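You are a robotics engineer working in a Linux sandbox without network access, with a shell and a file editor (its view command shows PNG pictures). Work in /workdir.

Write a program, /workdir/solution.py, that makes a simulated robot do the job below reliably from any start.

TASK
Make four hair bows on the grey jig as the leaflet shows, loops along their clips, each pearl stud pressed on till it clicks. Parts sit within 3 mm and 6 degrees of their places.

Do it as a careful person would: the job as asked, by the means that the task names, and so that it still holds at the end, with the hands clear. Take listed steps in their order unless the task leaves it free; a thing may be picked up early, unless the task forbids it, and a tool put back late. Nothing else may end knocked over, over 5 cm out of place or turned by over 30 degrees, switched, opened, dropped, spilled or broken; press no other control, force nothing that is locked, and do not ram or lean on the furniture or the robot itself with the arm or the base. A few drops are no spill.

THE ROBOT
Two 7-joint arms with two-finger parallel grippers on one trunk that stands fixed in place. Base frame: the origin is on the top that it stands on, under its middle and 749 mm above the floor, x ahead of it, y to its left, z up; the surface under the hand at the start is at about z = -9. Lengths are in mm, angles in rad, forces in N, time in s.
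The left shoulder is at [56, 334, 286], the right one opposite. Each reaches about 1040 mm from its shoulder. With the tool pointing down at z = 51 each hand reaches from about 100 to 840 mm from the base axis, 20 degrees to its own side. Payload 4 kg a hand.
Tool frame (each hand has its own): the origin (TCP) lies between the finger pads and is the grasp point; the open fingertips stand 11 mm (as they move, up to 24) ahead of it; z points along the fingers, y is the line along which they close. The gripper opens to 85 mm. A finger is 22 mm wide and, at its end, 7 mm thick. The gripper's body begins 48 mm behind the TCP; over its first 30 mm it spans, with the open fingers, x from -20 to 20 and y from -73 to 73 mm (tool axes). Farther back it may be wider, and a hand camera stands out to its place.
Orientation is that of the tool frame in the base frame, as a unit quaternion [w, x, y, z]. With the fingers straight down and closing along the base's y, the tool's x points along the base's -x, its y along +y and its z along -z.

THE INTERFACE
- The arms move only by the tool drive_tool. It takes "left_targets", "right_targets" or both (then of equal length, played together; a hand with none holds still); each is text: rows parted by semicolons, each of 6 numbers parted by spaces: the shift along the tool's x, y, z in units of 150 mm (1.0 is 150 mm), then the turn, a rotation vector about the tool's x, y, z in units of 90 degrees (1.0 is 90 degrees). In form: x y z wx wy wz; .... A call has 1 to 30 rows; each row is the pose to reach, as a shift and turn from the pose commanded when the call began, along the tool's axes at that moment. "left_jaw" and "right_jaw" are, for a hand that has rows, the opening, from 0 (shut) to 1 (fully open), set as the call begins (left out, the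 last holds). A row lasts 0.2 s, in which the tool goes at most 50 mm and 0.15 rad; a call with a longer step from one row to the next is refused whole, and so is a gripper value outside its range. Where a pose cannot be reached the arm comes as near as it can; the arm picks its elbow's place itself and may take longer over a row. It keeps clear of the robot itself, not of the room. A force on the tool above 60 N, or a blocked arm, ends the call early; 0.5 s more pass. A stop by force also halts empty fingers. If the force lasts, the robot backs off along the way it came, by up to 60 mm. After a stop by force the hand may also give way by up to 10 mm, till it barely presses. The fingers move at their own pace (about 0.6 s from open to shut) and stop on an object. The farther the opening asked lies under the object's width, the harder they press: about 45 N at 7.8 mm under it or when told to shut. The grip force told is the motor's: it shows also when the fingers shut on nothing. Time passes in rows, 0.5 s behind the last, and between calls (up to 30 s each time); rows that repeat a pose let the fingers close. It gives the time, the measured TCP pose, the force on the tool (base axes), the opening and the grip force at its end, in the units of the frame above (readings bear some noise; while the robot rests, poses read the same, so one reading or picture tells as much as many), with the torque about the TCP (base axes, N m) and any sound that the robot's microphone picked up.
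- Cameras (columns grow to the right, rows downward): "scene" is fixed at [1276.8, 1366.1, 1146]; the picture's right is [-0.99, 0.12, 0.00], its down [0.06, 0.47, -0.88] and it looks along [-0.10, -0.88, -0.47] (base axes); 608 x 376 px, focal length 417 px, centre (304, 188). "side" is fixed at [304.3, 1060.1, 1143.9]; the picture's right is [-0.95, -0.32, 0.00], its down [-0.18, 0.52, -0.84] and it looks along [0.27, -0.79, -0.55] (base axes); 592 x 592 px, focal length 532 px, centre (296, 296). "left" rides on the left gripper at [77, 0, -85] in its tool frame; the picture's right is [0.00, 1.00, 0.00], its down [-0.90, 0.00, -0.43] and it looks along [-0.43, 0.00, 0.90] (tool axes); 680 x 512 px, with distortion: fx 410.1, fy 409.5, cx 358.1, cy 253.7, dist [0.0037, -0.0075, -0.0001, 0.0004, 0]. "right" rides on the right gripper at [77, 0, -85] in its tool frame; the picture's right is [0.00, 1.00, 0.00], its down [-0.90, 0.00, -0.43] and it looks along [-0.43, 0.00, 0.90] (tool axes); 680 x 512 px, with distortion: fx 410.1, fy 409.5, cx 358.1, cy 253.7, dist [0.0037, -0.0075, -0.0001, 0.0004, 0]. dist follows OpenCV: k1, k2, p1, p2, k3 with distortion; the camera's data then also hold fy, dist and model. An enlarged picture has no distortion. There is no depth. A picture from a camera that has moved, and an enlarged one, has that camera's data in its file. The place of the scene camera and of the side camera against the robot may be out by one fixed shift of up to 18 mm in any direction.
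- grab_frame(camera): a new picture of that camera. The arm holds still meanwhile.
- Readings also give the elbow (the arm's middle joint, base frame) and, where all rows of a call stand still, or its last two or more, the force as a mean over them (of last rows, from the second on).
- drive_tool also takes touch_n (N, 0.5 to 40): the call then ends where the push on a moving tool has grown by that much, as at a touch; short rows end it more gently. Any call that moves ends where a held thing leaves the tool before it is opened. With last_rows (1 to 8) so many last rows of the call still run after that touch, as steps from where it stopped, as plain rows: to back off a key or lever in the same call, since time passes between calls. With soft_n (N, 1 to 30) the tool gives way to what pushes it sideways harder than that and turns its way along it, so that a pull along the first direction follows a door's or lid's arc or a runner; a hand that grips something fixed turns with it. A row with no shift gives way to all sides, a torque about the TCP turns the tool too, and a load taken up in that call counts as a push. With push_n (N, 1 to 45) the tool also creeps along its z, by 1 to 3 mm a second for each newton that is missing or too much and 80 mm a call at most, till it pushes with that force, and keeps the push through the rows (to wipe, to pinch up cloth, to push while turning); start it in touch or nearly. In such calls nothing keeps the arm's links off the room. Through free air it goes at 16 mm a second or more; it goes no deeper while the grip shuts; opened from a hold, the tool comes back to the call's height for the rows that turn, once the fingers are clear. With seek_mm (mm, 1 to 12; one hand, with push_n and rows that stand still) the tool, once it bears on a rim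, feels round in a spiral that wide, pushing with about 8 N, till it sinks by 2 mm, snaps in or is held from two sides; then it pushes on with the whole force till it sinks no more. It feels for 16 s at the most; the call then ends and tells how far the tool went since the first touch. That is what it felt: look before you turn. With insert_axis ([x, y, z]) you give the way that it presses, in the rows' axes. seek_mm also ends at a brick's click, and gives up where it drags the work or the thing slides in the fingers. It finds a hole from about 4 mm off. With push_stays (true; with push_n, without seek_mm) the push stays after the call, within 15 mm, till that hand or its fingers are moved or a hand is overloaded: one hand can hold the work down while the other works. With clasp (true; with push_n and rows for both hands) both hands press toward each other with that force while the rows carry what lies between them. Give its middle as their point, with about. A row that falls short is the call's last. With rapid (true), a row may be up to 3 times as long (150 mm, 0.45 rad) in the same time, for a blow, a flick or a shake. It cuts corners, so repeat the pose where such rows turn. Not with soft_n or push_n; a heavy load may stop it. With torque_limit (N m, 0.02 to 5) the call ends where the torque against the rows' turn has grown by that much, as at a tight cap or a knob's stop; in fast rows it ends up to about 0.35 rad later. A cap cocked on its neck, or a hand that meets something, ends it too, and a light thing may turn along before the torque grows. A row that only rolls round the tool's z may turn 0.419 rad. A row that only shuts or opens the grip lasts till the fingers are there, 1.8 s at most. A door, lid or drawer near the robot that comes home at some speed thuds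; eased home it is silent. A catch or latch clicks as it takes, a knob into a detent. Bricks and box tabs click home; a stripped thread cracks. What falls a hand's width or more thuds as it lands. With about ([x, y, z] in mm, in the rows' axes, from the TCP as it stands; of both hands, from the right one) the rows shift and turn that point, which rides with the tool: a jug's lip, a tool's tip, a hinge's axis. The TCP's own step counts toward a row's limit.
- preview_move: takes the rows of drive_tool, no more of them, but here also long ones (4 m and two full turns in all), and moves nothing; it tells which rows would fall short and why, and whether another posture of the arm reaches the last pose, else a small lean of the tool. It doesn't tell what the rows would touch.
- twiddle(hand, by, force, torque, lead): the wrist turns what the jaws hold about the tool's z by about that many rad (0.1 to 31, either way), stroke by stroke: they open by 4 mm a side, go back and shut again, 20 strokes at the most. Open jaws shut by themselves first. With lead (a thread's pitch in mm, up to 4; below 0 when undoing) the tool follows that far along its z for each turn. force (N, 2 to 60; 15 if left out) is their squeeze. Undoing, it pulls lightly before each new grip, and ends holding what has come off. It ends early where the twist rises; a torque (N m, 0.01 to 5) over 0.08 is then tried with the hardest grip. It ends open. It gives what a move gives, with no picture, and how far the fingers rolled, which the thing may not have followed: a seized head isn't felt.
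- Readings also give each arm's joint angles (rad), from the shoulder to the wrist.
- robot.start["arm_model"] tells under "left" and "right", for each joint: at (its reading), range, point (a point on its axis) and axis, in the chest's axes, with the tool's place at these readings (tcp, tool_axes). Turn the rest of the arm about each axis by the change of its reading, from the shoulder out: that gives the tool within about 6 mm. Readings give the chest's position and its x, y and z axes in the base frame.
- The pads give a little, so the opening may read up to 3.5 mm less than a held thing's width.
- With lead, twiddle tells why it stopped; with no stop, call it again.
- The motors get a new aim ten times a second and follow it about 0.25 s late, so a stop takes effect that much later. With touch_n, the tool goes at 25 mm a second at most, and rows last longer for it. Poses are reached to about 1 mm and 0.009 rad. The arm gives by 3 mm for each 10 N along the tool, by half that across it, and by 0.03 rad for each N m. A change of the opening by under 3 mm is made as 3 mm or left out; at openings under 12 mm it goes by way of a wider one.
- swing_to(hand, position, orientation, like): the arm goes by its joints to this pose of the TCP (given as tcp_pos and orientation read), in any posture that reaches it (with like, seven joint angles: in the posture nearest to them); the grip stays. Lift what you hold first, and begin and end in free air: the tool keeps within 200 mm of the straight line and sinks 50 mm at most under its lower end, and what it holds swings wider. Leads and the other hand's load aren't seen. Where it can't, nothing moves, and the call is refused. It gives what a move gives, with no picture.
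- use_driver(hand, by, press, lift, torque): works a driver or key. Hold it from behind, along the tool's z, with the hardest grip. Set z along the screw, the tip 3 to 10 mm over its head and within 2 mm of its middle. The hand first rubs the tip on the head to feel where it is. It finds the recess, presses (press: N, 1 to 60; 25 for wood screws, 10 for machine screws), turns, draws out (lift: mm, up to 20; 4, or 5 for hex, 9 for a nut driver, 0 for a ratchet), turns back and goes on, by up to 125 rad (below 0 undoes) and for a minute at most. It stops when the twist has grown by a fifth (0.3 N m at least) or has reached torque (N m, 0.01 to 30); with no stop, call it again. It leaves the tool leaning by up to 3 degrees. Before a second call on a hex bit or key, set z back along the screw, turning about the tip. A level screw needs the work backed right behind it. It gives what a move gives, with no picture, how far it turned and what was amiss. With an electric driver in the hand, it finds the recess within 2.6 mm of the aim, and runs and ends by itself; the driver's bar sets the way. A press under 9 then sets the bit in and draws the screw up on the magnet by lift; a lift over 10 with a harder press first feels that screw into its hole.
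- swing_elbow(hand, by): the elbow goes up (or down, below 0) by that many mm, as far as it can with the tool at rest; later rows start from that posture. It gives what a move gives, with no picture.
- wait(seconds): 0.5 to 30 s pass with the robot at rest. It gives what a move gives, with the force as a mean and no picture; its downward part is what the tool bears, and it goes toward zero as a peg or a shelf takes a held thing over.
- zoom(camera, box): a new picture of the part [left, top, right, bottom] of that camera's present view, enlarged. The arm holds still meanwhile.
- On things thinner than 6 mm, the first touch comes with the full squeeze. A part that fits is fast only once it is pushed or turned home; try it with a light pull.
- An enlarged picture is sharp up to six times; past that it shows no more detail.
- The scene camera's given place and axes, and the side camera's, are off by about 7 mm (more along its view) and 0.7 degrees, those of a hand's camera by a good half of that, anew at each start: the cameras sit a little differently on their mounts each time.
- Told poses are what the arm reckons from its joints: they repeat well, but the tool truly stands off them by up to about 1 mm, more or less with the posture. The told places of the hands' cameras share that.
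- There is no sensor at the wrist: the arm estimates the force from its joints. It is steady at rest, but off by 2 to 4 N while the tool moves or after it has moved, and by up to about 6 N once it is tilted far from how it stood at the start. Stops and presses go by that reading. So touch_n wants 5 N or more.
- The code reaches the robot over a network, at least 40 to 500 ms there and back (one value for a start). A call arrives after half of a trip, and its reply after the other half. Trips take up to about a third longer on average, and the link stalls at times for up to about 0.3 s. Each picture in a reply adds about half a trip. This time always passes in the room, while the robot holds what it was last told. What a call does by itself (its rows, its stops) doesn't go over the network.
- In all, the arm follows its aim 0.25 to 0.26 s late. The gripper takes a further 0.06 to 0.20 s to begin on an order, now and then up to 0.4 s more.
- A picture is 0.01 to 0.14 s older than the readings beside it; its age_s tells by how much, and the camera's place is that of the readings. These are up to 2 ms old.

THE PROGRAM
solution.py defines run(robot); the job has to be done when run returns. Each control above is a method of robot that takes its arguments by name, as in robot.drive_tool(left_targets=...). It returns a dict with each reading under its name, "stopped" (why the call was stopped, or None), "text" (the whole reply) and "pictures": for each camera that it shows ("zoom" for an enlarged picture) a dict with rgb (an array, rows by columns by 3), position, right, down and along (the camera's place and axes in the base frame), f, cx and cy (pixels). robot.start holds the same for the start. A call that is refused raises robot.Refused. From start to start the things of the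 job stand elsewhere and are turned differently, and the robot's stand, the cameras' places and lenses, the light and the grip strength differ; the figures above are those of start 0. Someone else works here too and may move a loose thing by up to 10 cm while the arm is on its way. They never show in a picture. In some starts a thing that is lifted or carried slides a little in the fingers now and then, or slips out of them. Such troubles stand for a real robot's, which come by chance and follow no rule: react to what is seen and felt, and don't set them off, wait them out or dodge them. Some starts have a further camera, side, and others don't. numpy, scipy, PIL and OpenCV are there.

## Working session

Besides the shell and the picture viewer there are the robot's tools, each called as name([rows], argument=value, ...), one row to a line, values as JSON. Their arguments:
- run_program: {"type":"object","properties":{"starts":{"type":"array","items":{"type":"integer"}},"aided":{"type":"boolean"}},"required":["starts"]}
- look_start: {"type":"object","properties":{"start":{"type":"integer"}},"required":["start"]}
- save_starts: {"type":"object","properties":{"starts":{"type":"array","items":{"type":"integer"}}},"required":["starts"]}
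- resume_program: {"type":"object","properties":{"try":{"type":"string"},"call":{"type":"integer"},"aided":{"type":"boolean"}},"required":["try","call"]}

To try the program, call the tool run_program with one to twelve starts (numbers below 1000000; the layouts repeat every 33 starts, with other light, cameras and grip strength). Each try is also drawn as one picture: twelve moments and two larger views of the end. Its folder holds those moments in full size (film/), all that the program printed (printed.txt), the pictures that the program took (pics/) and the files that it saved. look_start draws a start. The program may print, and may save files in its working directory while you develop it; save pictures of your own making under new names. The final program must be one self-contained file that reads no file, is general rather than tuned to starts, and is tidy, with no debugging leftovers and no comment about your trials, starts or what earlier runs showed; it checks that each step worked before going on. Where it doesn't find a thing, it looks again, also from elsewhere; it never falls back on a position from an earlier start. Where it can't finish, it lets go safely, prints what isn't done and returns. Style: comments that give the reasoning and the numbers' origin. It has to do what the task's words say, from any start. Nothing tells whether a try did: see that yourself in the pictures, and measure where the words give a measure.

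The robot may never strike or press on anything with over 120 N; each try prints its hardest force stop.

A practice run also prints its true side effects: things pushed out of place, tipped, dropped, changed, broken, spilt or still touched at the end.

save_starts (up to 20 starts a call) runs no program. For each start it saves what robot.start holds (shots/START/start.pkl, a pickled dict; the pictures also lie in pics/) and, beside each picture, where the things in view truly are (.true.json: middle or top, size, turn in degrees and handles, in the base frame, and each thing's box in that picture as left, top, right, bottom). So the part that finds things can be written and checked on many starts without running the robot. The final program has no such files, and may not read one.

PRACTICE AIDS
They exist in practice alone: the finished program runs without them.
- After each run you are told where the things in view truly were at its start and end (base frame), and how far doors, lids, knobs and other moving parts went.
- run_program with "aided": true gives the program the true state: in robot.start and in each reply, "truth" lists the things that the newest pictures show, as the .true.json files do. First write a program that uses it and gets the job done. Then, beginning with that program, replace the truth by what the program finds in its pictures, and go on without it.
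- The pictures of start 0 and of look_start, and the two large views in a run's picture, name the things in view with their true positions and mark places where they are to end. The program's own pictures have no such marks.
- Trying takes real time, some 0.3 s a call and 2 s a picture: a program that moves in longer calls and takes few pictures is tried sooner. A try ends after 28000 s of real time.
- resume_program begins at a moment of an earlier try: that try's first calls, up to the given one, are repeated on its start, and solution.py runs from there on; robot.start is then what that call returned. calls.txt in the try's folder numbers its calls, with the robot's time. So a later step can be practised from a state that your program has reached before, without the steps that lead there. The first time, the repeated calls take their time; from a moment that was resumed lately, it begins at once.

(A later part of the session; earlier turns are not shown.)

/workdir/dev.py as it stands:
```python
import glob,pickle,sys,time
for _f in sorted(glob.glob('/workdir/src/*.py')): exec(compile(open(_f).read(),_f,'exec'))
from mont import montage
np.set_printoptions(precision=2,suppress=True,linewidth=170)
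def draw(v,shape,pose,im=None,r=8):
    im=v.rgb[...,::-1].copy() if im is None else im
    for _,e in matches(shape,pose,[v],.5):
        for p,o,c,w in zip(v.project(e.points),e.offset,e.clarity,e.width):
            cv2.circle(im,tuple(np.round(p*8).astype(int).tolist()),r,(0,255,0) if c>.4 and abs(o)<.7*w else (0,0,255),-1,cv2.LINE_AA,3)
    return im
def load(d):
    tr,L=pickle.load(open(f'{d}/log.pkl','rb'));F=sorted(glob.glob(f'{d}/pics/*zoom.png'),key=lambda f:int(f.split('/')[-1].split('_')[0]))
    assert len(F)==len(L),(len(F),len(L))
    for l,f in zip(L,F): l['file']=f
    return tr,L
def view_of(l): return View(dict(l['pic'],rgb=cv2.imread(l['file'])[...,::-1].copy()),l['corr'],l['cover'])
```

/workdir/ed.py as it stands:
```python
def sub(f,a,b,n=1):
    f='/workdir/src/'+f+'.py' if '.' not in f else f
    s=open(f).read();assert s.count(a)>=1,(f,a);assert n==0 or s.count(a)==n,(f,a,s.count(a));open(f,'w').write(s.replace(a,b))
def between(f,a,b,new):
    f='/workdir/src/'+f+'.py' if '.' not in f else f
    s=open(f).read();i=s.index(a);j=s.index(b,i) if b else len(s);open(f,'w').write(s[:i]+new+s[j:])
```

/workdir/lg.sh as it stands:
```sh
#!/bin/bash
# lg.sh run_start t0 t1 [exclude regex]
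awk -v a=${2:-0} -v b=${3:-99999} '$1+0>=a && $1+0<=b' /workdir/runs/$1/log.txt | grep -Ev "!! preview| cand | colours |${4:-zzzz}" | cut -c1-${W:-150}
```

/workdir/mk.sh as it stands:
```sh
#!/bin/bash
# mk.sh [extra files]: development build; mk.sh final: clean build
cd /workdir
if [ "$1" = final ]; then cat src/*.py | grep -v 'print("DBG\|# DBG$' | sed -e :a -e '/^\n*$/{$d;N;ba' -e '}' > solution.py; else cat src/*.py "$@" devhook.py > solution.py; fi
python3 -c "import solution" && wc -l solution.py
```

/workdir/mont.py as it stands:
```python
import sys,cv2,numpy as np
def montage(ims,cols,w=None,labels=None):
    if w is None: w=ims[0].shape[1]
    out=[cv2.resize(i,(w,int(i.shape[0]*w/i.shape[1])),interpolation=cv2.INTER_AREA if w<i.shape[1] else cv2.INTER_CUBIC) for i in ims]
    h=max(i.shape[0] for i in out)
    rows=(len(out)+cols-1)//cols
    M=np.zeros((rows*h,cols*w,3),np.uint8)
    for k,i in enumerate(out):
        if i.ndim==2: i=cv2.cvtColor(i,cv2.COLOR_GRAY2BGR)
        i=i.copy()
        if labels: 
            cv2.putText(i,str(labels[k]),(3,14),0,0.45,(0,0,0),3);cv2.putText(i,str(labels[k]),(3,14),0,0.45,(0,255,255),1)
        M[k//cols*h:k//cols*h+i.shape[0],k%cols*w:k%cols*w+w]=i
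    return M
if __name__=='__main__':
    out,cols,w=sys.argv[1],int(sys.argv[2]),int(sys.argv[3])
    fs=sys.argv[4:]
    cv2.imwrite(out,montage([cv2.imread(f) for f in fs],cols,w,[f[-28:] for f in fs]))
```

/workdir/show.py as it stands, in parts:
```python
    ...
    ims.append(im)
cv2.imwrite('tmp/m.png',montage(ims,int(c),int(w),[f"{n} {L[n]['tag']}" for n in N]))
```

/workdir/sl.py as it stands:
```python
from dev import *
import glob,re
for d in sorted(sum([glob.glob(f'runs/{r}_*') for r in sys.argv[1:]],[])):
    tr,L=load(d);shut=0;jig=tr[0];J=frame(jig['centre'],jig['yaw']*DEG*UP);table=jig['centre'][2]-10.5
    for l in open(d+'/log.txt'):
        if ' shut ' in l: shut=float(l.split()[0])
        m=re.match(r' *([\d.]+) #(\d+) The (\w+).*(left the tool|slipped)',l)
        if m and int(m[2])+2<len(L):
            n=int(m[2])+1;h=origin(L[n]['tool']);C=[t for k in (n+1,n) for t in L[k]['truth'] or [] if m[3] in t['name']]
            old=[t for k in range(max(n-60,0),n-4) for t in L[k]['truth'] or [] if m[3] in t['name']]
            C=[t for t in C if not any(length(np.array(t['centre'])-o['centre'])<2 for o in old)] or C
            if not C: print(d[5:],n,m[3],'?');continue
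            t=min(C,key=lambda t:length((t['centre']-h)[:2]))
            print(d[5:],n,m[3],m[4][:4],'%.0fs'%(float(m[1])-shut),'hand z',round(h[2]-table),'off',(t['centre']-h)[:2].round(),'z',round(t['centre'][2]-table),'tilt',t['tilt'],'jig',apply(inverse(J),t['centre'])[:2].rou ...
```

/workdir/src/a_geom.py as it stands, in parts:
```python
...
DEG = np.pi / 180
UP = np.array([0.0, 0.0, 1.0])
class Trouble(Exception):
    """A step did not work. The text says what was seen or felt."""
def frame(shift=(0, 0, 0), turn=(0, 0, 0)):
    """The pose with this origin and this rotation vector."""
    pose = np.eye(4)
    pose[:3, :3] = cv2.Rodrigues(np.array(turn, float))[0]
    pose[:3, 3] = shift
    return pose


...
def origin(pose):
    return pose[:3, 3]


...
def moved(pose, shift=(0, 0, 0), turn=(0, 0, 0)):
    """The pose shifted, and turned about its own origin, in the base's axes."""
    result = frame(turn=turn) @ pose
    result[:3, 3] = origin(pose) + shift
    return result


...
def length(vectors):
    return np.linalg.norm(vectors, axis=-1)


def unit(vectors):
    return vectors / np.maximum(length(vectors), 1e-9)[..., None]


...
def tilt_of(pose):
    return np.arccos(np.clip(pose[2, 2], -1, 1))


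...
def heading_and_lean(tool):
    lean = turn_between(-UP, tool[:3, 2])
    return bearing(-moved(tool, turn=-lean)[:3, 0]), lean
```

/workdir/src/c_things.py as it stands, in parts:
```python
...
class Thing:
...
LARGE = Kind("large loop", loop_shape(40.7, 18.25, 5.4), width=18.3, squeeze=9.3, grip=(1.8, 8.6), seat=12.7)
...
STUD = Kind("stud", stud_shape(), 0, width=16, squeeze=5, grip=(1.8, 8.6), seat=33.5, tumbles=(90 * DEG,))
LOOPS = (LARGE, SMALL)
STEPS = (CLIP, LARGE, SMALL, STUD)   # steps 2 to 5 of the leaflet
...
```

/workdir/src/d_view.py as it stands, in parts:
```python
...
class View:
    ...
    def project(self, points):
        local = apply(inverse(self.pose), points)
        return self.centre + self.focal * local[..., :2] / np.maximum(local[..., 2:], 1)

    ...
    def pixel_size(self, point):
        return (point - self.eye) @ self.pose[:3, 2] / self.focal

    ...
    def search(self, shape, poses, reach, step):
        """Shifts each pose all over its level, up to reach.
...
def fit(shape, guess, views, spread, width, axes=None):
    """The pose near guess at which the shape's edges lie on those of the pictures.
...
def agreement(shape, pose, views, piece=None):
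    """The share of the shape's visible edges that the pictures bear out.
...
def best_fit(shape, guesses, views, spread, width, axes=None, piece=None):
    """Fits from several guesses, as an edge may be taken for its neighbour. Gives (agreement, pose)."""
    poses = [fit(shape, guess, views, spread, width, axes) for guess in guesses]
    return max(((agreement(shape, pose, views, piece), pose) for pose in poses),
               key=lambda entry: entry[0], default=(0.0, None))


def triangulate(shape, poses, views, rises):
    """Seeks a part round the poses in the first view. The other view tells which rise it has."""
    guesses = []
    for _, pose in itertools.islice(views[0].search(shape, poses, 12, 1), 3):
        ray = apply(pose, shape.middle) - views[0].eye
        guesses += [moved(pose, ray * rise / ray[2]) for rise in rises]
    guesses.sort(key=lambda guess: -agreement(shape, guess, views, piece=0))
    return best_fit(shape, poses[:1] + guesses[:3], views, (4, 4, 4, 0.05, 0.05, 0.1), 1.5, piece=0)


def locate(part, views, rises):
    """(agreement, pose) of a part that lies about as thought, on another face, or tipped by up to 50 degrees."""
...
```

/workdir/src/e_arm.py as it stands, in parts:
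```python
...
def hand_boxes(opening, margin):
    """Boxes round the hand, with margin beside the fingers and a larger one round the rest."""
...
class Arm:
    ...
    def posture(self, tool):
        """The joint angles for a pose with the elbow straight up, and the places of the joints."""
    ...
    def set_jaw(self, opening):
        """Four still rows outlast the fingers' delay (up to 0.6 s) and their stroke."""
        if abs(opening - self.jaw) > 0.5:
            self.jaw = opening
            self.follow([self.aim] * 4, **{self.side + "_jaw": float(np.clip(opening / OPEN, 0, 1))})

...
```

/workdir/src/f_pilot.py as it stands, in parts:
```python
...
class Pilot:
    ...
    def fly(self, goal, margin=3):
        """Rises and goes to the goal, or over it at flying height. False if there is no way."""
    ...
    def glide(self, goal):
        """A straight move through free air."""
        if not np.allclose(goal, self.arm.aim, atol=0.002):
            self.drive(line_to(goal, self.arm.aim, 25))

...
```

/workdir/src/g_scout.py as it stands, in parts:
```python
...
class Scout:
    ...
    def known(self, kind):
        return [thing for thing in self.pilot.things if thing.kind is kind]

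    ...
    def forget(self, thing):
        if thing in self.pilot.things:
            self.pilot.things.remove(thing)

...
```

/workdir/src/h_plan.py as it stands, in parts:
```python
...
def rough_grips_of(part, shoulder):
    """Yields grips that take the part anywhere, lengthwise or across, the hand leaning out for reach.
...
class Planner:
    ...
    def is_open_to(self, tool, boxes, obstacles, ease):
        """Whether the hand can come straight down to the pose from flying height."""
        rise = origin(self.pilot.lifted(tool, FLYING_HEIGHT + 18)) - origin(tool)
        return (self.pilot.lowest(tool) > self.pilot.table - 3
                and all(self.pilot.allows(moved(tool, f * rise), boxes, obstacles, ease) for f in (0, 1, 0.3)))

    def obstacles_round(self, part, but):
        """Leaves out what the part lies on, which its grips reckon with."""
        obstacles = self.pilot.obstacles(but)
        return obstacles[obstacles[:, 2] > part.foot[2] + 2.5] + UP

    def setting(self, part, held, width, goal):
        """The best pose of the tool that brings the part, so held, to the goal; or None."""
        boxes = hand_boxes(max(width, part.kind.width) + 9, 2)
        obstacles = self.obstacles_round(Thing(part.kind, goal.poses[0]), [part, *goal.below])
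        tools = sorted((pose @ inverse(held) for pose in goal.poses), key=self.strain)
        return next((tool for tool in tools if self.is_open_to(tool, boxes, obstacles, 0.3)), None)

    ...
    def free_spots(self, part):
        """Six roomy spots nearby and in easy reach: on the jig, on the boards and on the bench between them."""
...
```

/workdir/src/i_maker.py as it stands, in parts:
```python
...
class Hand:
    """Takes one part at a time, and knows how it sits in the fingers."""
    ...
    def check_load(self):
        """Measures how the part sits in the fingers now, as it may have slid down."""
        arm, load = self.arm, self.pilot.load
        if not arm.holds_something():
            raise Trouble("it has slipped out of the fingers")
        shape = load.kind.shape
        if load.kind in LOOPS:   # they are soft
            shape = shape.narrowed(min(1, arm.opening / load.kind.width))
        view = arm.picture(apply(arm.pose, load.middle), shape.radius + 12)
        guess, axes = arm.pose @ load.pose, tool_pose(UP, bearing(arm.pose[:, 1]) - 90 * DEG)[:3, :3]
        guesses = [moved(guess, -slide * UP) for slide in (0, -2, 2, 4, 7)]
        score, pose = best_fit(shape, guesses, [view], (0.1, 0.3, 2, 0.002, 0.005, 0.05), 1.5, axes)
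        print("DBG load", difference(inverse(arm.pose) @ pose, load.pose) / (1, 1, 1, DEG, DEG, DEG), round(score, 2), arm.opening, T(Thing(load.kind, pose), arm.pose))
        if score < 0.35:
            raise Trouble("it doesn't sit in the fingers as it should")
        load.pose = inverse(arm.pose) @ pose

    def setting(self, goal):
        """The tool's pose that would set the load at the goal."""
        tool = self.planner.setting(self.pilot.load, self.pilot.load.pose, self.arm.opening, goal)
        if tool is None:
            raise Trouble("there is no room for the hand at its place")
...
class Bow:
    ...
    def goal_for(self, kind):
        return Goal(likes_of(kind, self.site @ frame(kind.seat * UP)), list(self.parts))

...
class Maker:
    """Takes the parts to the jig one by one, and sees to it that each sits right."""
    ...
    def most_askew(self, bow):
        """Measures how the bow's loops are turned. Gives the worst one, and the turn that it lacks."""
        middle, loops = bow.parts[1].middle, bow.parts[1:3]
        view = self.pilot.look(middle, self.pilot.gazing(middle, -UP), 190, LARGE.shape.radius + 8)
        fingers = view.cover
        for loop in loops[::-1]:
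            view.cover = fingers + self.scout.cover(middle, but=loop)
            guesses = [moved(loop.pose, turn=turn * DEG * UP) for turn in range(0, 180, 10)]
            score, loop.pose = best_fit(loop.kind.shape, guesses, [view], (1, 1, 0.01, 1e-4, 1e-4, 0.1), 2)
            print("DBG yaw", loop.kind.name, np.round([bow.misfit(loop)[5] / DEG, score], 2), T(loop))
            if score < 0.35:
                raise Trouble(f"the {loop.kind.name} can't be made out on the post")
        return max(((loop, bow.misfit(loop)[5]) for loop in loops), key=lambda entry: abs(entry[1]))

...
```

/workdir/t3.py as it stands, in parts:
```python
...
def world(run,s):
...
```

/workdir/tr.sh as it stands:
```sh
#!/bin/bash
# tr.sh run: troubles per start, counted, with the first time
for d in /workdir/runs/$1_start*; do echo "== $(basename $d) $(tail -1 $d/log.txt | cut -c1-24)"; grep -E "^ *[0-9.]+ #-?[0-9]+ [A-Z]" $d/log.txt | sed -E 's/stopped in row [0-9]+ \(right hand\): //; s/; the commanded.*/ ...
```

```bash
cd /workdir && cat > e4.py <<'E'
from ed import *
sub('d_view','poses[:1] + guesses[:3]','poses[:1] + guesses[:5]')
sub('i_maker','''            raise Trouble("it doesn't sit in the fingers as it should")
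''','''            raise Trouble("it doesn't sit in the fingers as it should")
        if load.kind in LOOPS:
            # A loop's two ends tell how it lies lengthwise about as well as the grip did, so both count.
            guesses = [moved(pose, axes @ (x, 0, z)) for x in (0, 1.5, -1.5) for z in (0, 2, -2)]
            _, seen = best_fit(shape, guesses, [view], (1, *spread[1:]), 1.5, axes)
            pose = moved(pose, (origin(seen) - origin(pose)) / 2)
''')
sub('i_maker','''        score, pose = best_fit(shape, guesses, [view], (0.1, 0.3, 2, 0.002, 0.005, 0.05), 1.5, axes)''','''        spread = (0.1, 0.3, 2, 0.002, 0.005, 0.05)
        score, pose = best_fit(shape, guesses, [view], spread, 1.5, axes)''')
sub('i_maker','for turn in range(0, 180, 10)]','for turn in (-3, 3, *range(0, 180, 6))]')
E
python3 e4.py && cat > t9.py <<'E'
from dev import *
tr,L=load('runs/015_start5');V=[view_of(L[n]) for n in (299,300)]
p=[f[1] for f in L[300]['fits']][0];t0=time.time();s,q=locate(Thing(STUD,p),V,range(-9,10,3));print(s,origin(q),tilt_of(q)/DEG,time.time()-t0)
print([t['centre'] for t in L[300]['truth'] if 'pearl' in t['name']])
for z in range(-4,5): 
    r=fit(STUD.shape,frame((239,179,z)),V,(4,4,4,.05,.05,.1),1.5);print(z,origin(r),agreement(STUD.shape,r,V,0))
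print([(round(s,2),origin(g)) for s,g in itertools.islice(V[0].search(STUD.shape,[q],12,1),3)])
E
python3 t9.py; sed -n '/    def search/,/^def /p' src/d_view.py | head -50
```

```text
0.6683707531093637 [237.4  179.32  -3.29] 0.8660637126170648 0.5545427799224854
[[239.0, 179.0, 8.0], [492.0, 76.0, 50.0]]
-4 [238.46 179.22   0.63] 0.9686201067850317
-3 [238.46 179.22   0.64] 0.9686027149823146
-2 [238.45 179.22   0.65] 0.9686000804095264
-1 [238.45 179.22   0.65] 0.9685881564446459
0 [238.45 179.22   0.66] 0.9686190232410161
1 [238.45 179.22   0.67] 0.9685897127994499
2 [238.46 179.22   0.67] 0.9685599063309295
3 [238.46 179.22   0.68] 0.9685330682934125
4 [238.83 179.08   3.66] 0.7168802220364598
[(0.84, array([237.4 , 179.32,  -3.29])), (0.12, array([232.4 , 180.32,  -3.29])), (0.12, array([242.4 , 178.32,  -3.29]))]
    def search(self, shape, poses, reach, step):
        """Shifts each pose all over its level, up to reach.

        Yields (score, pose) for the places where the picture has the shape's edges, the best first.
        """
        maps, scale = self.edge_maps(step / self.pixel_size(origin(poses[0])))
        count = int(reach / step)
        camera = np.c_[np.eye(3, 2) * self.focal * scale, np.r_[(self.centre + 0.5) * scale - 0.5, 1]]
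        camera = camera @ inverse(self.pose)[:3]
        strides = np.eye(3, 2) * step
        scores = np.zeros((len(poses), 2 * count + 1, 2 * count + 1), np.float32)
        for score, pose in zip(scores, poses):
            index = shape.seen_from(apply(inverse(pose), self.eye))
            points = apply(pose, shape.points[index])
            runs = self.project(points + shape.steps[index] @ pose[:3, :3].T) - self.project(points)
            ways = np.round(bearing(runs.T) * 8 / np.pi + 4).astype(int) % 8
            # 64 points stand for the shape; its rarer directions get more than their share.
            along = np.cumsum(length(runs) / np.sqrt(1 + np.bincount(ways, length(runs))[ways]))
            for k in np.searchsorted(along, np.linspace(0, along[-1], 64, endpoint=False)):
                # A point that moves in a plane crosses the picture by a homography.
                warp = camera @ np.r_[np.c_[strides, points[k] - count * strides.sum(axis=1)], [UP]]
                score += cv2.warpPerspective(maps[ways[k]], warp, score.shape, flags=cv2.WARP_INVERSE_MAP) / 64
        best, which = scores.max(axis=0), scores.argmax(axis=0)
        while best.max() > 0:
            _, score, _, (i, j) = cv2.minMaxLoc(best)
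            yield score, moved(poses[which[j, i]], strides @ (i - count, j - count))
            cv2.circle(best, (i, j), 5, 0, -1)


def matches(shape, pose, views, width):
```

```bash
cd /workdir && sed -i "s/p=\[f\[1\] for f in L\[300\]\['fits'\]\]\[0\]/p=max(L[49]['fits'],key=lambda f:f[2])[1]/" t9.py && python3 t9.py | head -1; python3 sl.py 013 014 015 016 | cut -c1-150 | head -24; cat > inj.py <<'E'
# ---- dev only: lets parts fall and sets loops askew, to try the recovery ----
_insert=Maker.insert;_line_up=Hand.line_up;_S={}
def _rng(self):
    if 'r' not in _S:
        _S['r']=np.random.default_rng(int(abs(self.scout.jig.pose[0,3])*1000));_S['n']=0;_S['drops']={4*k+int(_S['r'].integers(4))+k for k in range(4)}
    return _S['r']
def insert(self,bow):
    r=_rng(self);_S['n']+=1
    if _S['n']-1 in _S['drops']:
        tool=self.hand.setting(bow.goal_for(self.pilot.load.kind))
        if self.pilot.fly(moved(tool,r.uniform(0,150)*unit((origin(self.arm.pose)-origin(tool))*(1,1,0)))):
            self.arm.set_jaw(45);raise Trouble('test drop: the held thing left the tool')
    _S['askew']=self.pilot.load.kind in LOOPS and r.random()<.25
    _insert(self,bow)
    if _S['askew']: print('DBG askew');self.pilot.glide(moved(self.arm.aim,turn=r.choice([-20,-7,7,20])*DEG*UP))
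Maker.insert=insert
LIMIT=3000
E
./mk.sh inj.py
```

```text
0.9686063724056633 [238.45 179.21   0.64] 0.06965513131588154 0.5453433990478516
013_start1 187 large left 4s hand z 104 off [ 21. -40.] z 6 tilt 0 jig [-271.  135.]
013_start11 89 clip left 12s hand z 64 off [47. 49.] z 6 tilt 90 jig [  60. -105.]
013_start11 168 large left 3s hand z 104 off [ 18. -12.] z 14 tilt 0 jig [-216. -133.]
013_start12 96 clip left 2s hand z 117 off [4. 0.] z 28 tilt 0 jig [-402. -115.]
014_start11 203 large slip 14s hand z 103 off [0. 1.] z 78 tilt 0 jig [57. 37.]
014_start12 206 clip left 5s hand z 115 off [-13. -13.] z 36 tilt 0 jig [-92.  74.]
014_start12 252 large left 5s hand z 104 off [ 30. -36.] z 14 tilt 11 jig [-165.   59.]
014_start2 84 clip left 8s hand z 116 off [51. 84.] z 6 tilt 90 jig [ -42. -135.]
014_start2 95 clip left 8s hand z 129 off [-54. 113.] z 6 tilt 90 jig [ -39. -138.]
014_start2 110 clip left 1s hand z 118 off [5. 2.] z 28 tilt 0 jig [-386. -123.]
014_start2 149 large slip 8s hand z 104 off [ 3. -2.] z 34 tilt 0 jig [ 58. -38.]
014_start33 143 large slip 14s hand z 104 off [ 1. -1.] z 84 tilt 0 jig [ 57. -38.]
014_start33 1755 large slip 13s hand z 104 off [ 0. -1.] z 34 tilt 0 jig [-59. -38.]
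015_start2 133 large left 8s hand z 104 off [-0. -0.] z 34 tilt 0 jig [-58.  38.]
015_start3 93 clip left 2s hand z 117 off [-1.  0.] z 28 tilt 0 jig [-353.    1.]
016_start1 134 clip left 14s hand z 116 off [ 3. -2.] z 36 tilt 0 jig [-58.  37.]
016_start5 127 clip left 3s hand z 120 off [ 53. -23.] z 28 tilt 0 jig [-151.  354.]
016_start5 199 small left 3s hand z 105 off [-21.  34.] z 14 tilt 0 jig [  17. -182.]
1855 solution.py
```

run_program(starts=[7,8,10,12,13,14], aided=true)

```text
start 7: the program crashed; ended at 2182 s after 1399 calls; force stops 0; side effects: none; picture: runs/017_start7/film.png
truly, at the start (base frame, mm): bow jig middle [437.0, -61.0, 3.0], turned 134.0 degrees; bow clip middle [531.0, -383.0, 13.0], turned -167.0 degrees; large ribbon loop middle [678.0, -193.0, 6.0], turned 130.0 degrees; small ribbon loop middle [268.0, 112.0, 5.0], turned 129.0 degrees; bow clip middle [742.0, -304.0, 21.0], turned 136.0 degrees; large ribbon loop middle [720.0, -153.0, 6.0], turned 132.0 degrees; small ribbon loop middle [241.0, 52.0, 5.0], turned 138.0 degrees; bow clip middle [788.0, -277.0, 21.0], turned 139.0 degrees; large ribbon loop middle [593.0, -272.0, 6.0], turned 134.0 degrees; small ribbon loop middle [362.0, 177.0, 5.0], turned 135.0 degrees; bow clip middle [815.0, -232.0, 21.0], turned -26.0 degrees; large ribbon loop middle [635.0, -233.0, 6.0], turned 136.0 degrees; bow leaflet middle [262.0, -243.0, 125.0], turned 127.0 degrees; stud parts board middle [269.0, 145.0, -2.0], turned 136.0 degrees; clip parts board middle [687.0, -246.0, -2.0], turned 133.0 degrees
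truly, at the end (base frame, mm): bow jig middle [437.0, -61.0, 3.0], turned 134.0 degrees; bow clip middle [369.0, -45.0, 29.0], turned -46.0 degrees; large ribbon loop middle [505.0, -76.0, 26.0], turned 134.0 degrees; small ribbon loop middle [505.0, -76.0, 36.0], turned -46.0 degrees; bow clip middle [423.0, 7.0, 29.0], turned 134.0 degrees; large ribbon loop middle [422.0, 8.0, 26.0], turned -46.0 degrees; small ribbon loop middle [423.0, 8.0, 36.0], turned -46.0 degrees; bow clip middle [450.0, -129.0, 29.0], turned -46.0 degrees; large ribbon loop middle [451.0, -129.0, 26.0], turned 134.0 degrees; small ribbon loop middle [450.0, -129.0, 36.0], turned -46.0 degrees; bow clip middle [505.0, -76.0, 29.0], turned -46.0 degrees; large ribbon loop middle [369.0, -45.0, 26.0], turned 135.0 degrees; small ribbon loop middle [369.0, -45.0, 36.0], turned 135.0 degrees; pearl stud middle [369.0, -45.0, 49.0], turned -144.0 degrees; bow leaflet middle [262.0, -243.0, 125.0], turned 127.0 degrees; stud parts board middle [269.0, 146.0, -2.0], turned 136.0 degrees
truly, parts that move: pink gift box front wall turns from 90 (shut) to 0 (open) degrees: 0 at the start, 0 to 0 on the way, 0 at the end; pink gift box right front ear turns from 90 (shut) to 0 (open) degrees: -0 at the start, -0 to -0 on the way, -0 at the end; pink gift box left inner wall turns from 90 (shut) to 0 (open) degrees: 0 at the start, 0 to 0 on the way, 0 at the end; pink gift box left outer wall turns from 90 (shut) to 0 (open) degrees: -0 at the start, -0 to -0 on the way, -0 at the end; pink gift box right outer wall turns from 90 (shut) to 0 (open) degrees: -0 at the start, -0 to -0 on the way, -0 at the end; pink gift box right inner wall turns from 90 (shut) to 0 (open) degrees: 0 at the start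, 0 to 0 on the way, 0 at the end; pink gift box left front ear turns from 90 (shut) to 0 (open) degrees: -0 at the start, -0 to -0 on the way, -0 at the end
The clip for bow 2: test drop: the held thing left the tool
The clip for bow 4: stopped in row 3 (right hand): the held thing left the tool; the commanded pose
The large loop for bow 2: test drop: the held thing left the tool
The small loop for bow 1: test drop: the held thing left the tool
dev limit

start 8: the program ran to its end; ended at 1701 s after 1197 calls; force stops 0; side effects: none; picture: runs/017_start8/film.png
truly, at the start (base frame, mm): bow jig middle [467.0, -61.0, 3.0], turned 135.0 degrees; bow clip middle [615.0, -416.0, 13.0], turned -121.0 degrees; large ribbon loop middle [678.0, -190.0, 6.0], turned 132.0 degrees; small ribbon loop middle [296.0, 98.0, 6.0], turned 133.0 degrees; bow clip middle [675.0, -282.0, 21.0], turned -135.0 degrees; large ribbon loop middle [719.0, -149.0, 6.0], turned 134.0 degrees; small ribbon loop middle [250.0, 62.0, 6.0], turned 130.0 degrees; bow clip middle [868.0, -252.0, 13.0], turned -136.0 degrees; large ribbon loop middle [596.0, -272.0, 6.0], turned 136.0 degrees; small ribbon loop middle [222.0, 116.0, 6.0], turned -154.0 degrees; bow clip middle [741.0, -268.0, 21.0], turned -21.0 degrees; large ribbon loop middle [637.0, -231.0, 6.0], turned 138.0 degrees; small ribbon loop middle [352.0, 119.0, 6.0], turned 85.0 degrees; pearl stud middle [208.0, 182.0, 8.0], turned -11.0 degrees; pearl stud middle [298.0, 223.0, 8.0], turned -15.0 degrees; pearl stud middle [304.0, 182.0, 8.0], turned -95.0 degrees
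truly, at the end (base frame, mm): bow jig middle [467.0, -62.0, 3.0], turned 135.0 degrees; bow clip middle [535.0, -75.0, 29.0], turned -45.0 degrees; large ribbon loop middle [536.0, -75.0, 26.0], turned 136.0 degrees; small ribbon loop middle [536.0, -75.0, 37.0], turned -44.0 degrees; bow clip middle [400.0, -47.0, 29.0], turned -45.0 degrees; large ribbon loop middle [454.0, 7.0, 26.0], turned 135.0 degrees; small ribbon loop middle [454.0, 7.0, 37.0], turned -45.0 degrees; bow clip middle [482.0, -129.0, 29.0], turned -45.0 degrees; large ribbon loop middle [482.0, -130.0, 26.0], turned 134.0 degrees; small ribbon loop middle [482.0, -129.0, 37.0], turned 134.0 degrees; bow clip middle [453.0, 7.0, 29.0], turned 135.0 degrees; large ribbon loop middle [400.0, -47.0, 26.0], turned 135.0 degrees; small ribbon loop middle [400.0, -47.0, 37.0], turned 136.0 degrees; pearl stud middle [535.0, -75.0, 50.0], turned -55.0 degrees; pearl stud middle [400.0, -47.0, 50.0], turned -29.0 degrees; pearl stud middle [482.0, -129.0, 50.0], turned 109.0 degrees
The clip for bow 2: test drop: the held thing left the tool
The clip for bow 2: the fingers didn't close on its middle
The clip for bow 2: the fingers can't get at it
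The clip for bow 2: the fingers didn't close on its middle
All four bows are made.

start 10: the program ran to its end; ended at 1468 s after 1097 calls; force stops 0; side effects: none; picture: runs/017_start10/film.png
truly, at the start (base frame, mm): bow jig middle [437.0, -74.0, 8.0], turned 140.0 degrees; bow clip middle [519.0, -409.0, 18.0], turned 36.0 degrees; large ribbon loop middle [674.0, -183.0, 11.0], turned 134.0 degrees; small ribbon loop middle [262.0, 58.0, 10.0], turned 145.0 degrees; bow clip middle [694.0, -283.0, 26.0], turned -108.0 degrees; large ribbon loop middle [714.0, -141.0, 11.0], turned 136.0 degrees; small ribbon loop middle [224.0, 14.0, 10.0], turned 142.0 degrees; bow clip middle [785.0, -268.0, 26.0], turned 160.0 degrees; large ribbon loop middle [645.0, -417.0, 3.0], turned 167.0 degrees; small ribbon loop middle [337.0, 147.0, 10.0], turned 139.0 degrees; bow clip middle [799.0, -221.0, 26.0], turned 134.0 degrees; large ribbon loop middle [597.0, -231.0, 11.0], turned 48.0 degrees; small ribbon loop middle [300.0, 102.0, 10.0], turned 136.0 degrees; pearl stud middle [283.0, 287.0, 5.0], turned -35.0 degrees; pearl stud middle [333.0, 230.0, 5.0], turned 39.0 degrees; pearl stud middle [300.0, 187.0, 13.0], turned -32.0 degrees
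truly, at the end (base frame, mm): bow jig middle [437.0, -74.0, 8.0], turned 140.0 degrees; bow clip middle [368.0, -65.0, 34.0], turned 140.0 degrees; large ribbon loop middle [506.0, -82.0, 31.0], turned 139.0 degrees; small ribbon loop middle [506.0, -82.0, 41.0], turned -40.0 degrees; bow clip middle [418.0, -7.0, 34.0], turned -40.0 degrees; large ribbon loop middle [418.0, -7.0, 31.0], turned 140.0 degrees; small ribbon loop middle [417.0, -7.0, 41.0], turned 139.0 degrees; bow clip middle [457.0, -140.0, 34.0], turned 140.0 degrees; large ribbon loop middle [457.0, -139.0, 31.0], turned 141.0 degrees; small ribbon loop middle [457.0, -140.0, 41.0], turned -39.0 degrees; bow clip middle [506.0, -82.0, 34.0], turned 140.0 degrees; large ribbon loop middle [368.0, -65.0, 31.0], turned -41.0 degrees; small ribbon loop middle [368.0, -65.0, 41.0], turned -40.0 degrees; pearl stud middle [457.0, -140.0, 54.0], turned -76.0 degrees; pearl stud middle [506.0, -82.0, 54.0], turned -1.0 degrees; pearl stud middle [418.0, -7.0, 54.0], turned -53.0 degrees
The clip for bow 1: test drop: the held thing left the tool
The large loop for bow 3: test drop: the held thing left the tool
The small loop for bow 2: test drop: the held thing left the tool
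The stud for bow 2: test drop: the held thing left the tool
All four bows are made.

start 12: the program ran to its end; ended at 2471 s after 1521 calls; force stops 0; side effects: none; picture: runs/017_start12/film.png
truly, at the start (base frame, mm): bow jig middle [417.0, -102.0, 2.0], turned 128.0 degrees; bow clip middle [533.0, -486.0, 12.0], turned -77.0 degrees; large ribbon loop middle [643.0, -259.0, 5.0], turned 127.0 degrees; small ribbon loop middle [422.0, 195.0, -3.0], turned -123.0 degrees; bow clip middle [658.0, -393.0, 20.0], turned 126.0 degrees; large ribbon loop middle [688.0, -222.0, 5.0], turned 129.0 degrees; small ribbon loop middle [223.0, 51.0, 5.0], turned 130.0 degrees; bow clip middle [710.0, -213.0, 20.0], turned -50.0 degrees; large ribbon loop middle [448.0, -450.0, -3.0], turned 44.0 degrees; small ribbon loop middle [337.0, 101.0, 5.0], turned 139.0 degrees; bow clip middle [754.0, -348.0, 20.0], turned 128.0 degrees; large ribbon loop middle [594.0, -330.0, 5.0], turned 116.0 degrees; small ribbon loop middle [302.0, 192.0, 5.0], turned -161.0 degrees; pearl stud middle [380.0, 126.0, 7.0], turned 132.0 degrees; pearl stud middle [369.0, 155.0, 7.0], turned -139.0 degrees; pearl stud middle [148.0, 67.0, -1.0], turned 152.0 degrees
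truly, at the end (base frame, mm): bow jig middle [417.0, -102.0, 2.0], turned 128.0 degrees; bow clip middle [483.0, -124.0, 28.0], turned -52.0 degrees; large ribbon loop middle [483.0, -124.0, 25.0], turned 128.0 degrees; small ribbon loop middle [483.0, -124.0, 36.0], turned 128.0 degrees; bow clip middle [410.0, -32.0, 28.0], turned 128.0 degrees; large ribbon loop middle [410.0, -32.0, 25.0], turned -51.0 degrees; small ribbon loop middle [411.0, -32.0, 36.0], turned 128.0 degrees; bow clip middle [351.0, -80.0, 28.0], turned -52.0 degrees; large ribbon loop middle [432.0, -292.0, -3.0], turned -51.0 degrees; small ribbon loop middle [337.0, 101.0, 5.0], turned 139.0 degrees; bow clip middle [423.0, -171.0, 28.0], turned -52.0 degrees; large ribbon loop middle [352.0, -80.0, 25.0], turned -51.0 degrees; small ribbon loop middle [352.0, -80.0, 36.0], turned -51.0 degrees; pearl stud middle [351.0, -80.0, 49.0], turned 111.0 degrees; pearl stud middle [410.0, -32.0, 49.0], turned -158.0 degrees; pearl stud middle [483.0, -124.0, 49.0], turned 125.0 degrees
The clip for bow 1: stopped in row 11 (right hand): the held thing left the tool; the commanded pose
The clip for bow 1: it isn't under the fingers
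The clip for bow 1: it isn't under the fingers
The clip for bow 1: it isn't under the fingers
Not done: bow 4 from its large loop on.

start 13: the program crashed; ended at 1947 s after 1227 calls; force stops 0; side effects: none; picture: runs/017_start13/film.png
truly, at the start (base frame, mm): bow jig middle [453.0, -79.0, 1.0], turned 132.0 degrees; bow clip middle [639.0, -356.0, 19.0], turned 127.0 degrees; large ribbon loop middle [680.0, -210.0, 4.0], turned 121.0 degrees; small ribbon loop middle [284.0, 83.0, 3.0], turned 134.0 degrees; bow clip middle [694.0, -317.0, 19.0], turned -50.0 degrees; large ribbon loop middle [728.0, -178.0, 4.0], turned 123.0 degrees; small ribbon loop middle [238.0, 47.0, 3.0], turned 131.0 degrees; bow clip middle [766.0, -329.0, 19.0], turned 9.0 degrees; large ribbon loop middle [584.0, -275.0, 4.0], turned 125.0 degrees; small ribbon loop middle [374.0, 156.0, 3.0], turned 128.0 degrees; bow clip middle [794.0, -275.0, 19.0], turned 121.0 degrees; large ribbon loop middle [632.0, -243.0, 4.0], turned 127.0 degrees; small ribbon loop middle [284.0, 246.0, 3.0], turned -70.0 degrees; pearl stud middle [174.0, 88.0, 6.0], turned 9.0 degrees; pearl stud middle [266.0, 153.0, 6.0], turned 8.0 degrees; pearl stud middle [317.0, 169.0, 6.0], turned -82.0 degrees
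truly, at the end (base frame, mm): bow jig middle [451.0, -79.0, 1.0], turned 132.0 degrees; bow clip middle [383.0, -61.0, 27.0], turned 132.0 degrees; large ribbon loop middle [519.0, -97.0, 24.0], turned 114.0 degrees; small ribbon loop middle [518.0, -97.0, 34.0], turned -48.0 degrees; bow clip middle [440.0, -10.0, 27.0], turned -48.0 degrees; large ribbon loop middle [441.0, -10.0, 24.0], turned 131.0 degrees; small ribbon loop middle [441.0, -10.0, 34.0], turned -49.0 degrees; bow clip middle [461.0, -147.0, 27.0], turned -48.0 degrees; large ribbon loop middle [460.0, -147.0, 24.0], turned 131.0 degrees; small ribbon loop middle [465.0, -113.0, 19.0], turned -62.0 degrees; bow clip middle [518.0, -97.0, 27.0], turned 132.0 degrees; large ribbon loop middle [384.0, -62.0, 24.0], turned 131.0 degrees; small ribbon loop middle [384.0, -61.0, 34.0], turned -48.0 degrees; pearl stud middle [174.0, 88.0, 6.0], turned 9.0 degrees; pearl stud middle [266.0, 153.0, 6.0], turned 8.0 degrees; pearl stud middle [317.0, 169.0, 6.0], turned -82.0 degrees
The clip for bow 2: test drop: the held thing left the tool
The clip for bow 2: it isn't where it was seen
The clip for bow 4: its place on the jig doesn't look as it should
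The clip for bow 4: it doesn't sit in its place
dev limit

start 14: the program crashed; ended at 1325 s after 1094 calls; force stops 0; side effects: none; picture: runs/017_start14/film.png
truly, at the start (base frame, mm): bow jig middle [440.0, -14.0, 2.0], turned -146.0 degrees; large ribbon loop middle [664.0, -167.0, 5.0], turned 138.0 degrees; small ribbon loop middle [275.0, 116.0, 5.0], turned 141.0 degrees; bow clip middle [699.0, -290.0, 20.0], turned -68.0 degrees; large ribbon loop middle [700.0, -122.0, 5.0], turned 140.0 degrees; small ribbon loop middle [234.0, 74.0, 5.0], turned 138.0 degrees; bow clip middle [745.0, -246.0, 20.0], turned -98.0 degrees; large ribbon loop middle [541.0, -365.0, -3.0], turned 109.0 degrees; small ribbon loop middle [153.0, 158.0, 5.0], turned 46.0 degrees; bow clip middle [801.0, -283.0, 12.0], turned 51.0 degrees; large ribbon loop middle [627.0, -212.0, 5.0], turned 144.0 degrees; small ribbon loop middle [251.0, 263.0, 5.0], turned 10.0 degrees; pearl stud middle [414.0, 227.0, -1.0], turned 146.0 degrees; pearl stud middle [409.0, 182.0, 7.0], turned 1.0 degrees; pearl stud middle [337.0, 233.0, 7.0], turned -178.0 degrees; pearl stud middle [209.0, 221.0, 7.0], turned 103.0 degrees
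truly, at the end (base frame, mm): bow jig middle [440.0, -14.0, 2.0], turned -146.0 degrees; bow clip middle [414.0, -78.0, 28.0], turned 34.0 degrees; large ribbon loop middle [467.0, 51.0, 25.0], turned -146.0 degrees; small ribbon loop middle [467.0, 51.0, 36.0], turned 34.0 degrees; bow clip middle [370.0, -15.0, 28.0], turned -146.0 degrees; large ribbon loop middle [370.0, -15.0, 25.0], turned -146.0 degrees; small ribbon loop middle [371.0, -15.0, 36.0], turned 34.0 degrees; bow clip middle [467.0, 51.0, 28.0], turned -146.0 degrees; large ribbon loop middle [509.0, -12.0, 25.0], turned -145.0 degrees; small ribbon loop middle [509.0, -12.0, 36.0], turned 34.0 degrees; bow clip middle [509.0, -12.0, 28.0], turned 34.0 degrees; large ribbon loop middle [414.0, -78.0, 25.0], turned -148.0 degrees; small ribbon loop middle [414.0, -77.0, 36.0], turned 34.0 degrees; pearl stud middle [475.0, 239.0, -1.0], turned 64.0 degrees; pearl stud middle [467.0, 51.0, 49.0], turned 5.0 degrees; pearl stud middle [337.0, 233.0, 7.0], turned -178.0 degrees
The clip for bow 2: test drop: the held thing left the tool
The clip for bow 2: the fingers didn't close on its middle
The clip for bow 4: it doesn't sit in its place
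The large loop for bow 2: test drop: the held thing left the tool
dev limit
```

```bash
cd /workdir && ./tr.sh 017 14 | sed 's/: test drop.*/ DROP/; s/The //; s/ for bow//' | cut -c1-100
```

```text
== 017_start10 1467.6 #261 cpu 244.6331
237.6 #71 x1 clip 1 DROP
563.3 #128 x1 large loop 3 DROP
801.8 #166 x1 small loop 2 DROP
1172.4 #218 x1 stud 2 DROP
1467.6 #261 x1 All four bows are made.
== 017_start12 2470.5 #400 cpu 968.7666
224.1 #89 x1 clip 1: the held thing left the tool
350.4 #109 x4 clip 1: it isn't under the fingers
540.2 #135 x1 clip 3 DROP
1046.9 #190 x1 large loop 1 DROP
1273.5 #230 x1 large loop 4 DROP
1296.7 #236 x13 large loop 4: the fingers can't get at it
2206.9 #359 x1 small loop 3: the hand touched something on its way down
2470.5 #400 x1 Not done: bow 4 from its large loop on.
== 017_start13 1944.2 #360 cpu 999.8406
210.4 #81 x1 clip 2 DROP
228.4 #87 x1 clip 2: it isn't where it was seen
363.8 #116 x1 clip 4: its place on the jig doesn't look as it should
456.4 #131 x1 clip 4: it doesn't sit in its place
576.6 #159 x1 large loop 3: it isn't under the fingers
613.1 #166 x1 large loop 3 DROP
740.5 #194 x1 small loop 1 DROP
940.9 #228 x1 small loop 3: the hand touched something on its way down
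979.7 #233 x1 small loop 4 DROP
1335.7 #284 x2 small loop 4: no such part is in sight
== 017_start14 1324.8 #306 cpu 999.9050
227.9 #95 x1 clip 2 DROP
340.6 #117 x1 clip 2: the fingers didn't close on its middle
565.2 #153 x1 clip 4: it doesn't sit in its place
749.2 #181 x1 large loop 2 DROP
942.4 #221 x1 small loop 1: the held thing left the tool
967.7 #228 x1 small loop 1: it isn't under the fingers
1231.3 #288 x1 stud 2 DROP
== 017_start7 2181.4 #458 cpu 1002.781
316.1 #136 x1 clip 2 DROP
468.6 #166 x1 clip 4: the held thing left the tool
689.6 #205 x1 large loop 2 DROP
954.1 #246 x1 small loop 1 DROP
1348.6 #319 x1 small loop 1: no such part is in sight
2107.8 #442 x1 stud 1 DROP
== 017_start8 1700.4 #299 cpu 491.2040
211.6 #69 x1 clip 2 DROP
307.4 #87 x2 clip 2: the fingers didn't close on its middle
332.5 #93 x1 clip 2: the fingers can't get at it
690.6 #137 x1 large loop 1 DROP
947.1 #185 x1 small loop 1 DROP
1215.0 #231 x1 stud 1 DROP
1700.4 #299 x1 All four bows are made.
```

```bash
cd /workdir && cat > multi.py <<'E'
"""multi.py width cols run_start:n[:kind] ... ; with kind: crop round the true loose part of that kind nearest the picture's point"""
from dev import *
w,cols=int(sys.argv[1]),int(sys.argv[2]);I=[]
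for a in sys.argv[3:]:
    d,n,*k=a.split(':');tr,L=load('runs/'+d);l=L[int(n)];v=view_of(l);im=v.rgb[...,::-1].copy()
    if k:
        t=min([t for t in l['truth'] if k[0] in t['name'] and 'board' not in t['name']],key=lambda t:length((t['centre']-l['point'])[:2])-200*(t.get('tilt',0)>3))
        if len(k)>1: t=dict(centre=eval(k[1]))
        print(a,{x:t[x] for x in t if x in('centre','yaw','tilt')})
        c=v.project(np.array([t['centre']],float))[0];r=70/v.pixel_size(np.array(t['centre']));s=w/2/r
        im=cv2.warpAffine(im,np.array([[s,0,w/2-s*c[0]],[0,s,w*.375-s*c[1]]]),(w,int(w*.75)),flags=cv2.INTER_CUBIC)
    elif l['fits']:
        f=max(l['fits'],key=lambda f:f[2]);x=globals()[f[0]];im=draw(v,getattr(x,'shape',x),f[1],im,12)
    im=cv2.resize(im,(w,int(w*.75)),interpolation=cv2.INTER_AREA);cv2.putText(im,f"{d[9:]}:{n} {l['tag']}",(2,12),0,.45,(0,255,255));I.append(im)
I+=[I[0]*0]*(-len(I)%cols);cv2.imwrite('tmp/m.png',np.vstack([np.hstack(I[i:i+cols]) for i in range(0,len(I),cols)]))
E
python3 multi.py 330 4 017_start7:247:small 017_start13:234:small:465,-113,19 017_start12:231:large:432,-292,-3 017_start12:109 017_start14:289:pearl:475,239,-1 017_start8:85 017_start14:116 017_start13:116; W=130 ./lg.sh 017_start12 345 351; W=130 ./lg.sh 017_start8 285 333 "conf|new|gone"
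```

```text
017_start7:247:small {'centre': [376.0, -53.0, 49.0], 'yaw': 132.0, 'tilt': 36}
017_start13:234:small:465,-113,19 {'centre': (465, -113, 19)}
017_start12:231:large:432,-292,-3 {'centre': (432, -292, -3)}
017_start14:289:pearl:475,239,-1 {'centre': (475, 239, -1)}
 350.4 #109 above [ 0.27  0.56 -0.  ] 0.24
 350.4 #109 The clip for bow 1: it isn't under the fingers
 296.0 #86 grasp [492.19 -39.66  45.55] 171 [ 4.98 32.14] 12.5 [-16.04  -0.    42.73]
 300.1 #87 above [ 0.19  0.49 -0.  ] 0.36
 305.4 #87 shut 12.0 56.9 [-16.13   0.7   42.68]
 307.4 #87 The clip for bow 2: the fingers didn't close on its middle
 315.6 #90 spot board 0.0 0.0
 323.5 #91 spot jig 0.79 [467.42 -61.63   8.81]
 323.5 #91 jig [ 0.21 -0.3   0.04 -0.    0.   -0.  ]
 323.5 #91 ==== clip 1
 332.5 #93 measure clip [471.74 -29.99  10.  ] [17.22 88.22  0.6 ] T[ 0.1  0.2 -5.4] yaw -0.2 tilt 90
 332.5 #93 The clip for bow 2: the fingers can't get at it
```

View /workdir/tmp/m.png

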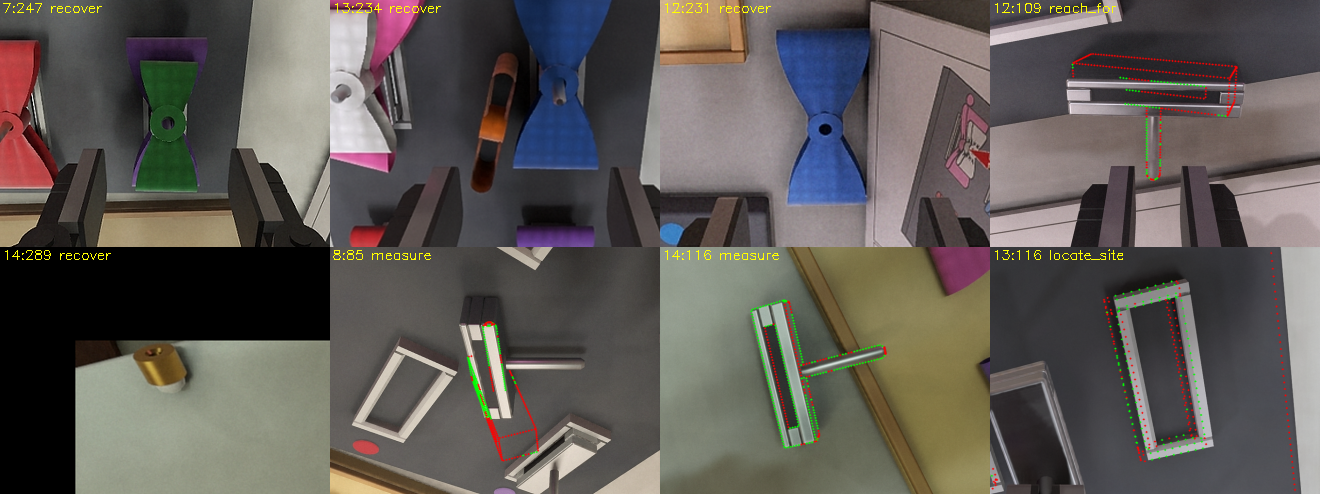

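```bash
cd /workdir && awk '$1>954 && $1<975' runs/017_start7/log.txt | grep -E "cand small|conf small" | cut -c1-140 | head -6; awk '$1>1348' runs/017_start7/log.txt | grep -E "conf small|measure small|stopover" | head -5 | cut -c1-130; W=125 ./lg.sh 017_start13 228 300 "conf|new|gone|spot|swing" | head -12; python3 - <<'E'
from t3 import *
for s in (7,8,10,14):
    tr,L=pickle.load(open(f'runs/017_start{s}/log.pkl','rb'))
    print(s,{(tuple(t['centre']),t['tilt']) for l in L[::4] for t in l['truth'] if 'pearl' in t['name'] and t.get('tilt',0)>60})
m=world('017',12)
for k in STEPS:
    for p in m.scout.known(k): m.scout.forget(p)
p=Thing(LARGE,frame((432,-292,m.pilot.table),-51*DEG*UP));O=m.planner.obstacles_round(p,[p]);print(np.round(m.planner.free_spots(p)).tolist())
for t,w,h in rough_grips_of(p,m.arm.shoulder):
    if w>70 and h>60 and h<90: print(round(w,1),round(h),round(length(heading_and_lean(t)[1])/DEG),m.arm.posture(t)[0][[3,5,6]],m.planner.is_open_to(t,hand_boxes(w+3,0),O,.22),m.planner.is_open_to(t,hand_boxes(w+3,0)[:1],O,.22),end=' | ')
E
cat runs/016_start*/log.txt | grep " measure " | sed -E 's/.*measure ([a-z]+).*\] \[ *[-0-9.]+ +([0-9.]+) +([0-9.]+) *\].*/\1 \3/' | sort | awk '{a[$1]=a[$1]" "$2} END{for(k in a){n=split(a[k],v," "); print k,n,v[1],v[int(n*.1)],v[int(n*.3)],v[int(n/2)]}}'
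```

```text
1821.0 #398 measure small loop [239.99  51.62   0.8 ] [8.9  0.74 0.86] T[-0.9 -0.4  1. ] yaw -0.1 tilt 0
1858.9 #404 measure small loop [422.77   7.37  30.89] [38.99  0.13  0.81] T[-0.2  0.4  0.1] yaw -0.4 tilt 0
1883.1 #408 conf small loop [374. -55.  48.] [51.33  0.66] T[-0.6  0.6 -1.1] yaw 0.5 tilt 34
1892.7 #410 measure small loop [266.67 112.22  -0.08] [8.01 0.2  0.92] T[-1.3  0.2  0.1] yaw 0.5 tilt 0
1930.0 #416 measure small loop [504.07 -75.35  31.05] [39.14  0.33  0.85] T[-0.9  0.7  0.3] yaw 0.3 tilt 0
 228.4 #87 measure clip [471.2  -43.59   8.97] [19.14  0.49  0.43] T[ 1.3 -0.7 -0. ] yaw -1.0 tilt 8
 228.4 #87 The clip for bow 2: it isn't where it was seen
 243.9 #92 jig [-0.12 -0.19  0.03 -0.   -0.   -0.  ]
 243.9 #92 ==== clip 1
 251.6 #94 measure clip [470.62 -43.02   7.6 ] [17.78  2.4   0.56] T[ 1.1 -0.7 -1.4] yaw -0.1 tilt 8
 251.6 #94 flat 0.48 T[ 0.9 -1.2 -3.2] yaw 0.3 tilt 8
 256.7 #94 grasp [470.86 -44.19  46.06] -150 [-0.  0.] 13.5 [ 0.    0.   40.23]
 258.4 #95 above [-0.97 -0.14  0.  ] 0.56
 263.2 #95 shut 4.4 70.7 [ 0.14  0.36 41.27]
 267.2 #97 site 1 [ 0.35 -0.08  0.  ] 0.9
 268.8 #98 load [ 0.   -0.05 -3.53  0.    0.02 -0.66] 0.88 4.4 T[-0.1 -0.1  1.1] yaw -0.0 tilt 0
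 271.9 #98 down [0. 0.] [-0.02 -0.2  -1.27] [-2.9  0.9  3. ] 4.4
7 set()
8 {((330.0, -10.0, 0.0), 90), ((277.0, 38.0, 8.0), 90)}
10 set()
14 {((475.0, 239.0, -1.0), 120)}
[[594.0, -307.0, -1.0], [620.0, -338.0, -1.0], [625.0, -282.0, -1.0], [650.0, -312.0, -1.0], [645.0, -369.0, -1.0], [656.0, -256.0, -0.0]]
81.3 70 0 [ 2.11  0.35 -2.56] False True | 81.3 66 3 [ 2.16  0.26 -2.56] False False | 81.3 70 0 [2.11 0.35 0.58] True True | 81.3 66 3 [2.16 0.26 0.58] False False | clip 50 0.6 0.74 0.81 0.83
small 50 0.79 0.82 0.84 0.87
stud 72 0.81 0.89 0.94 0.95
large 51 0.7 0.72 0.75 0.76
```

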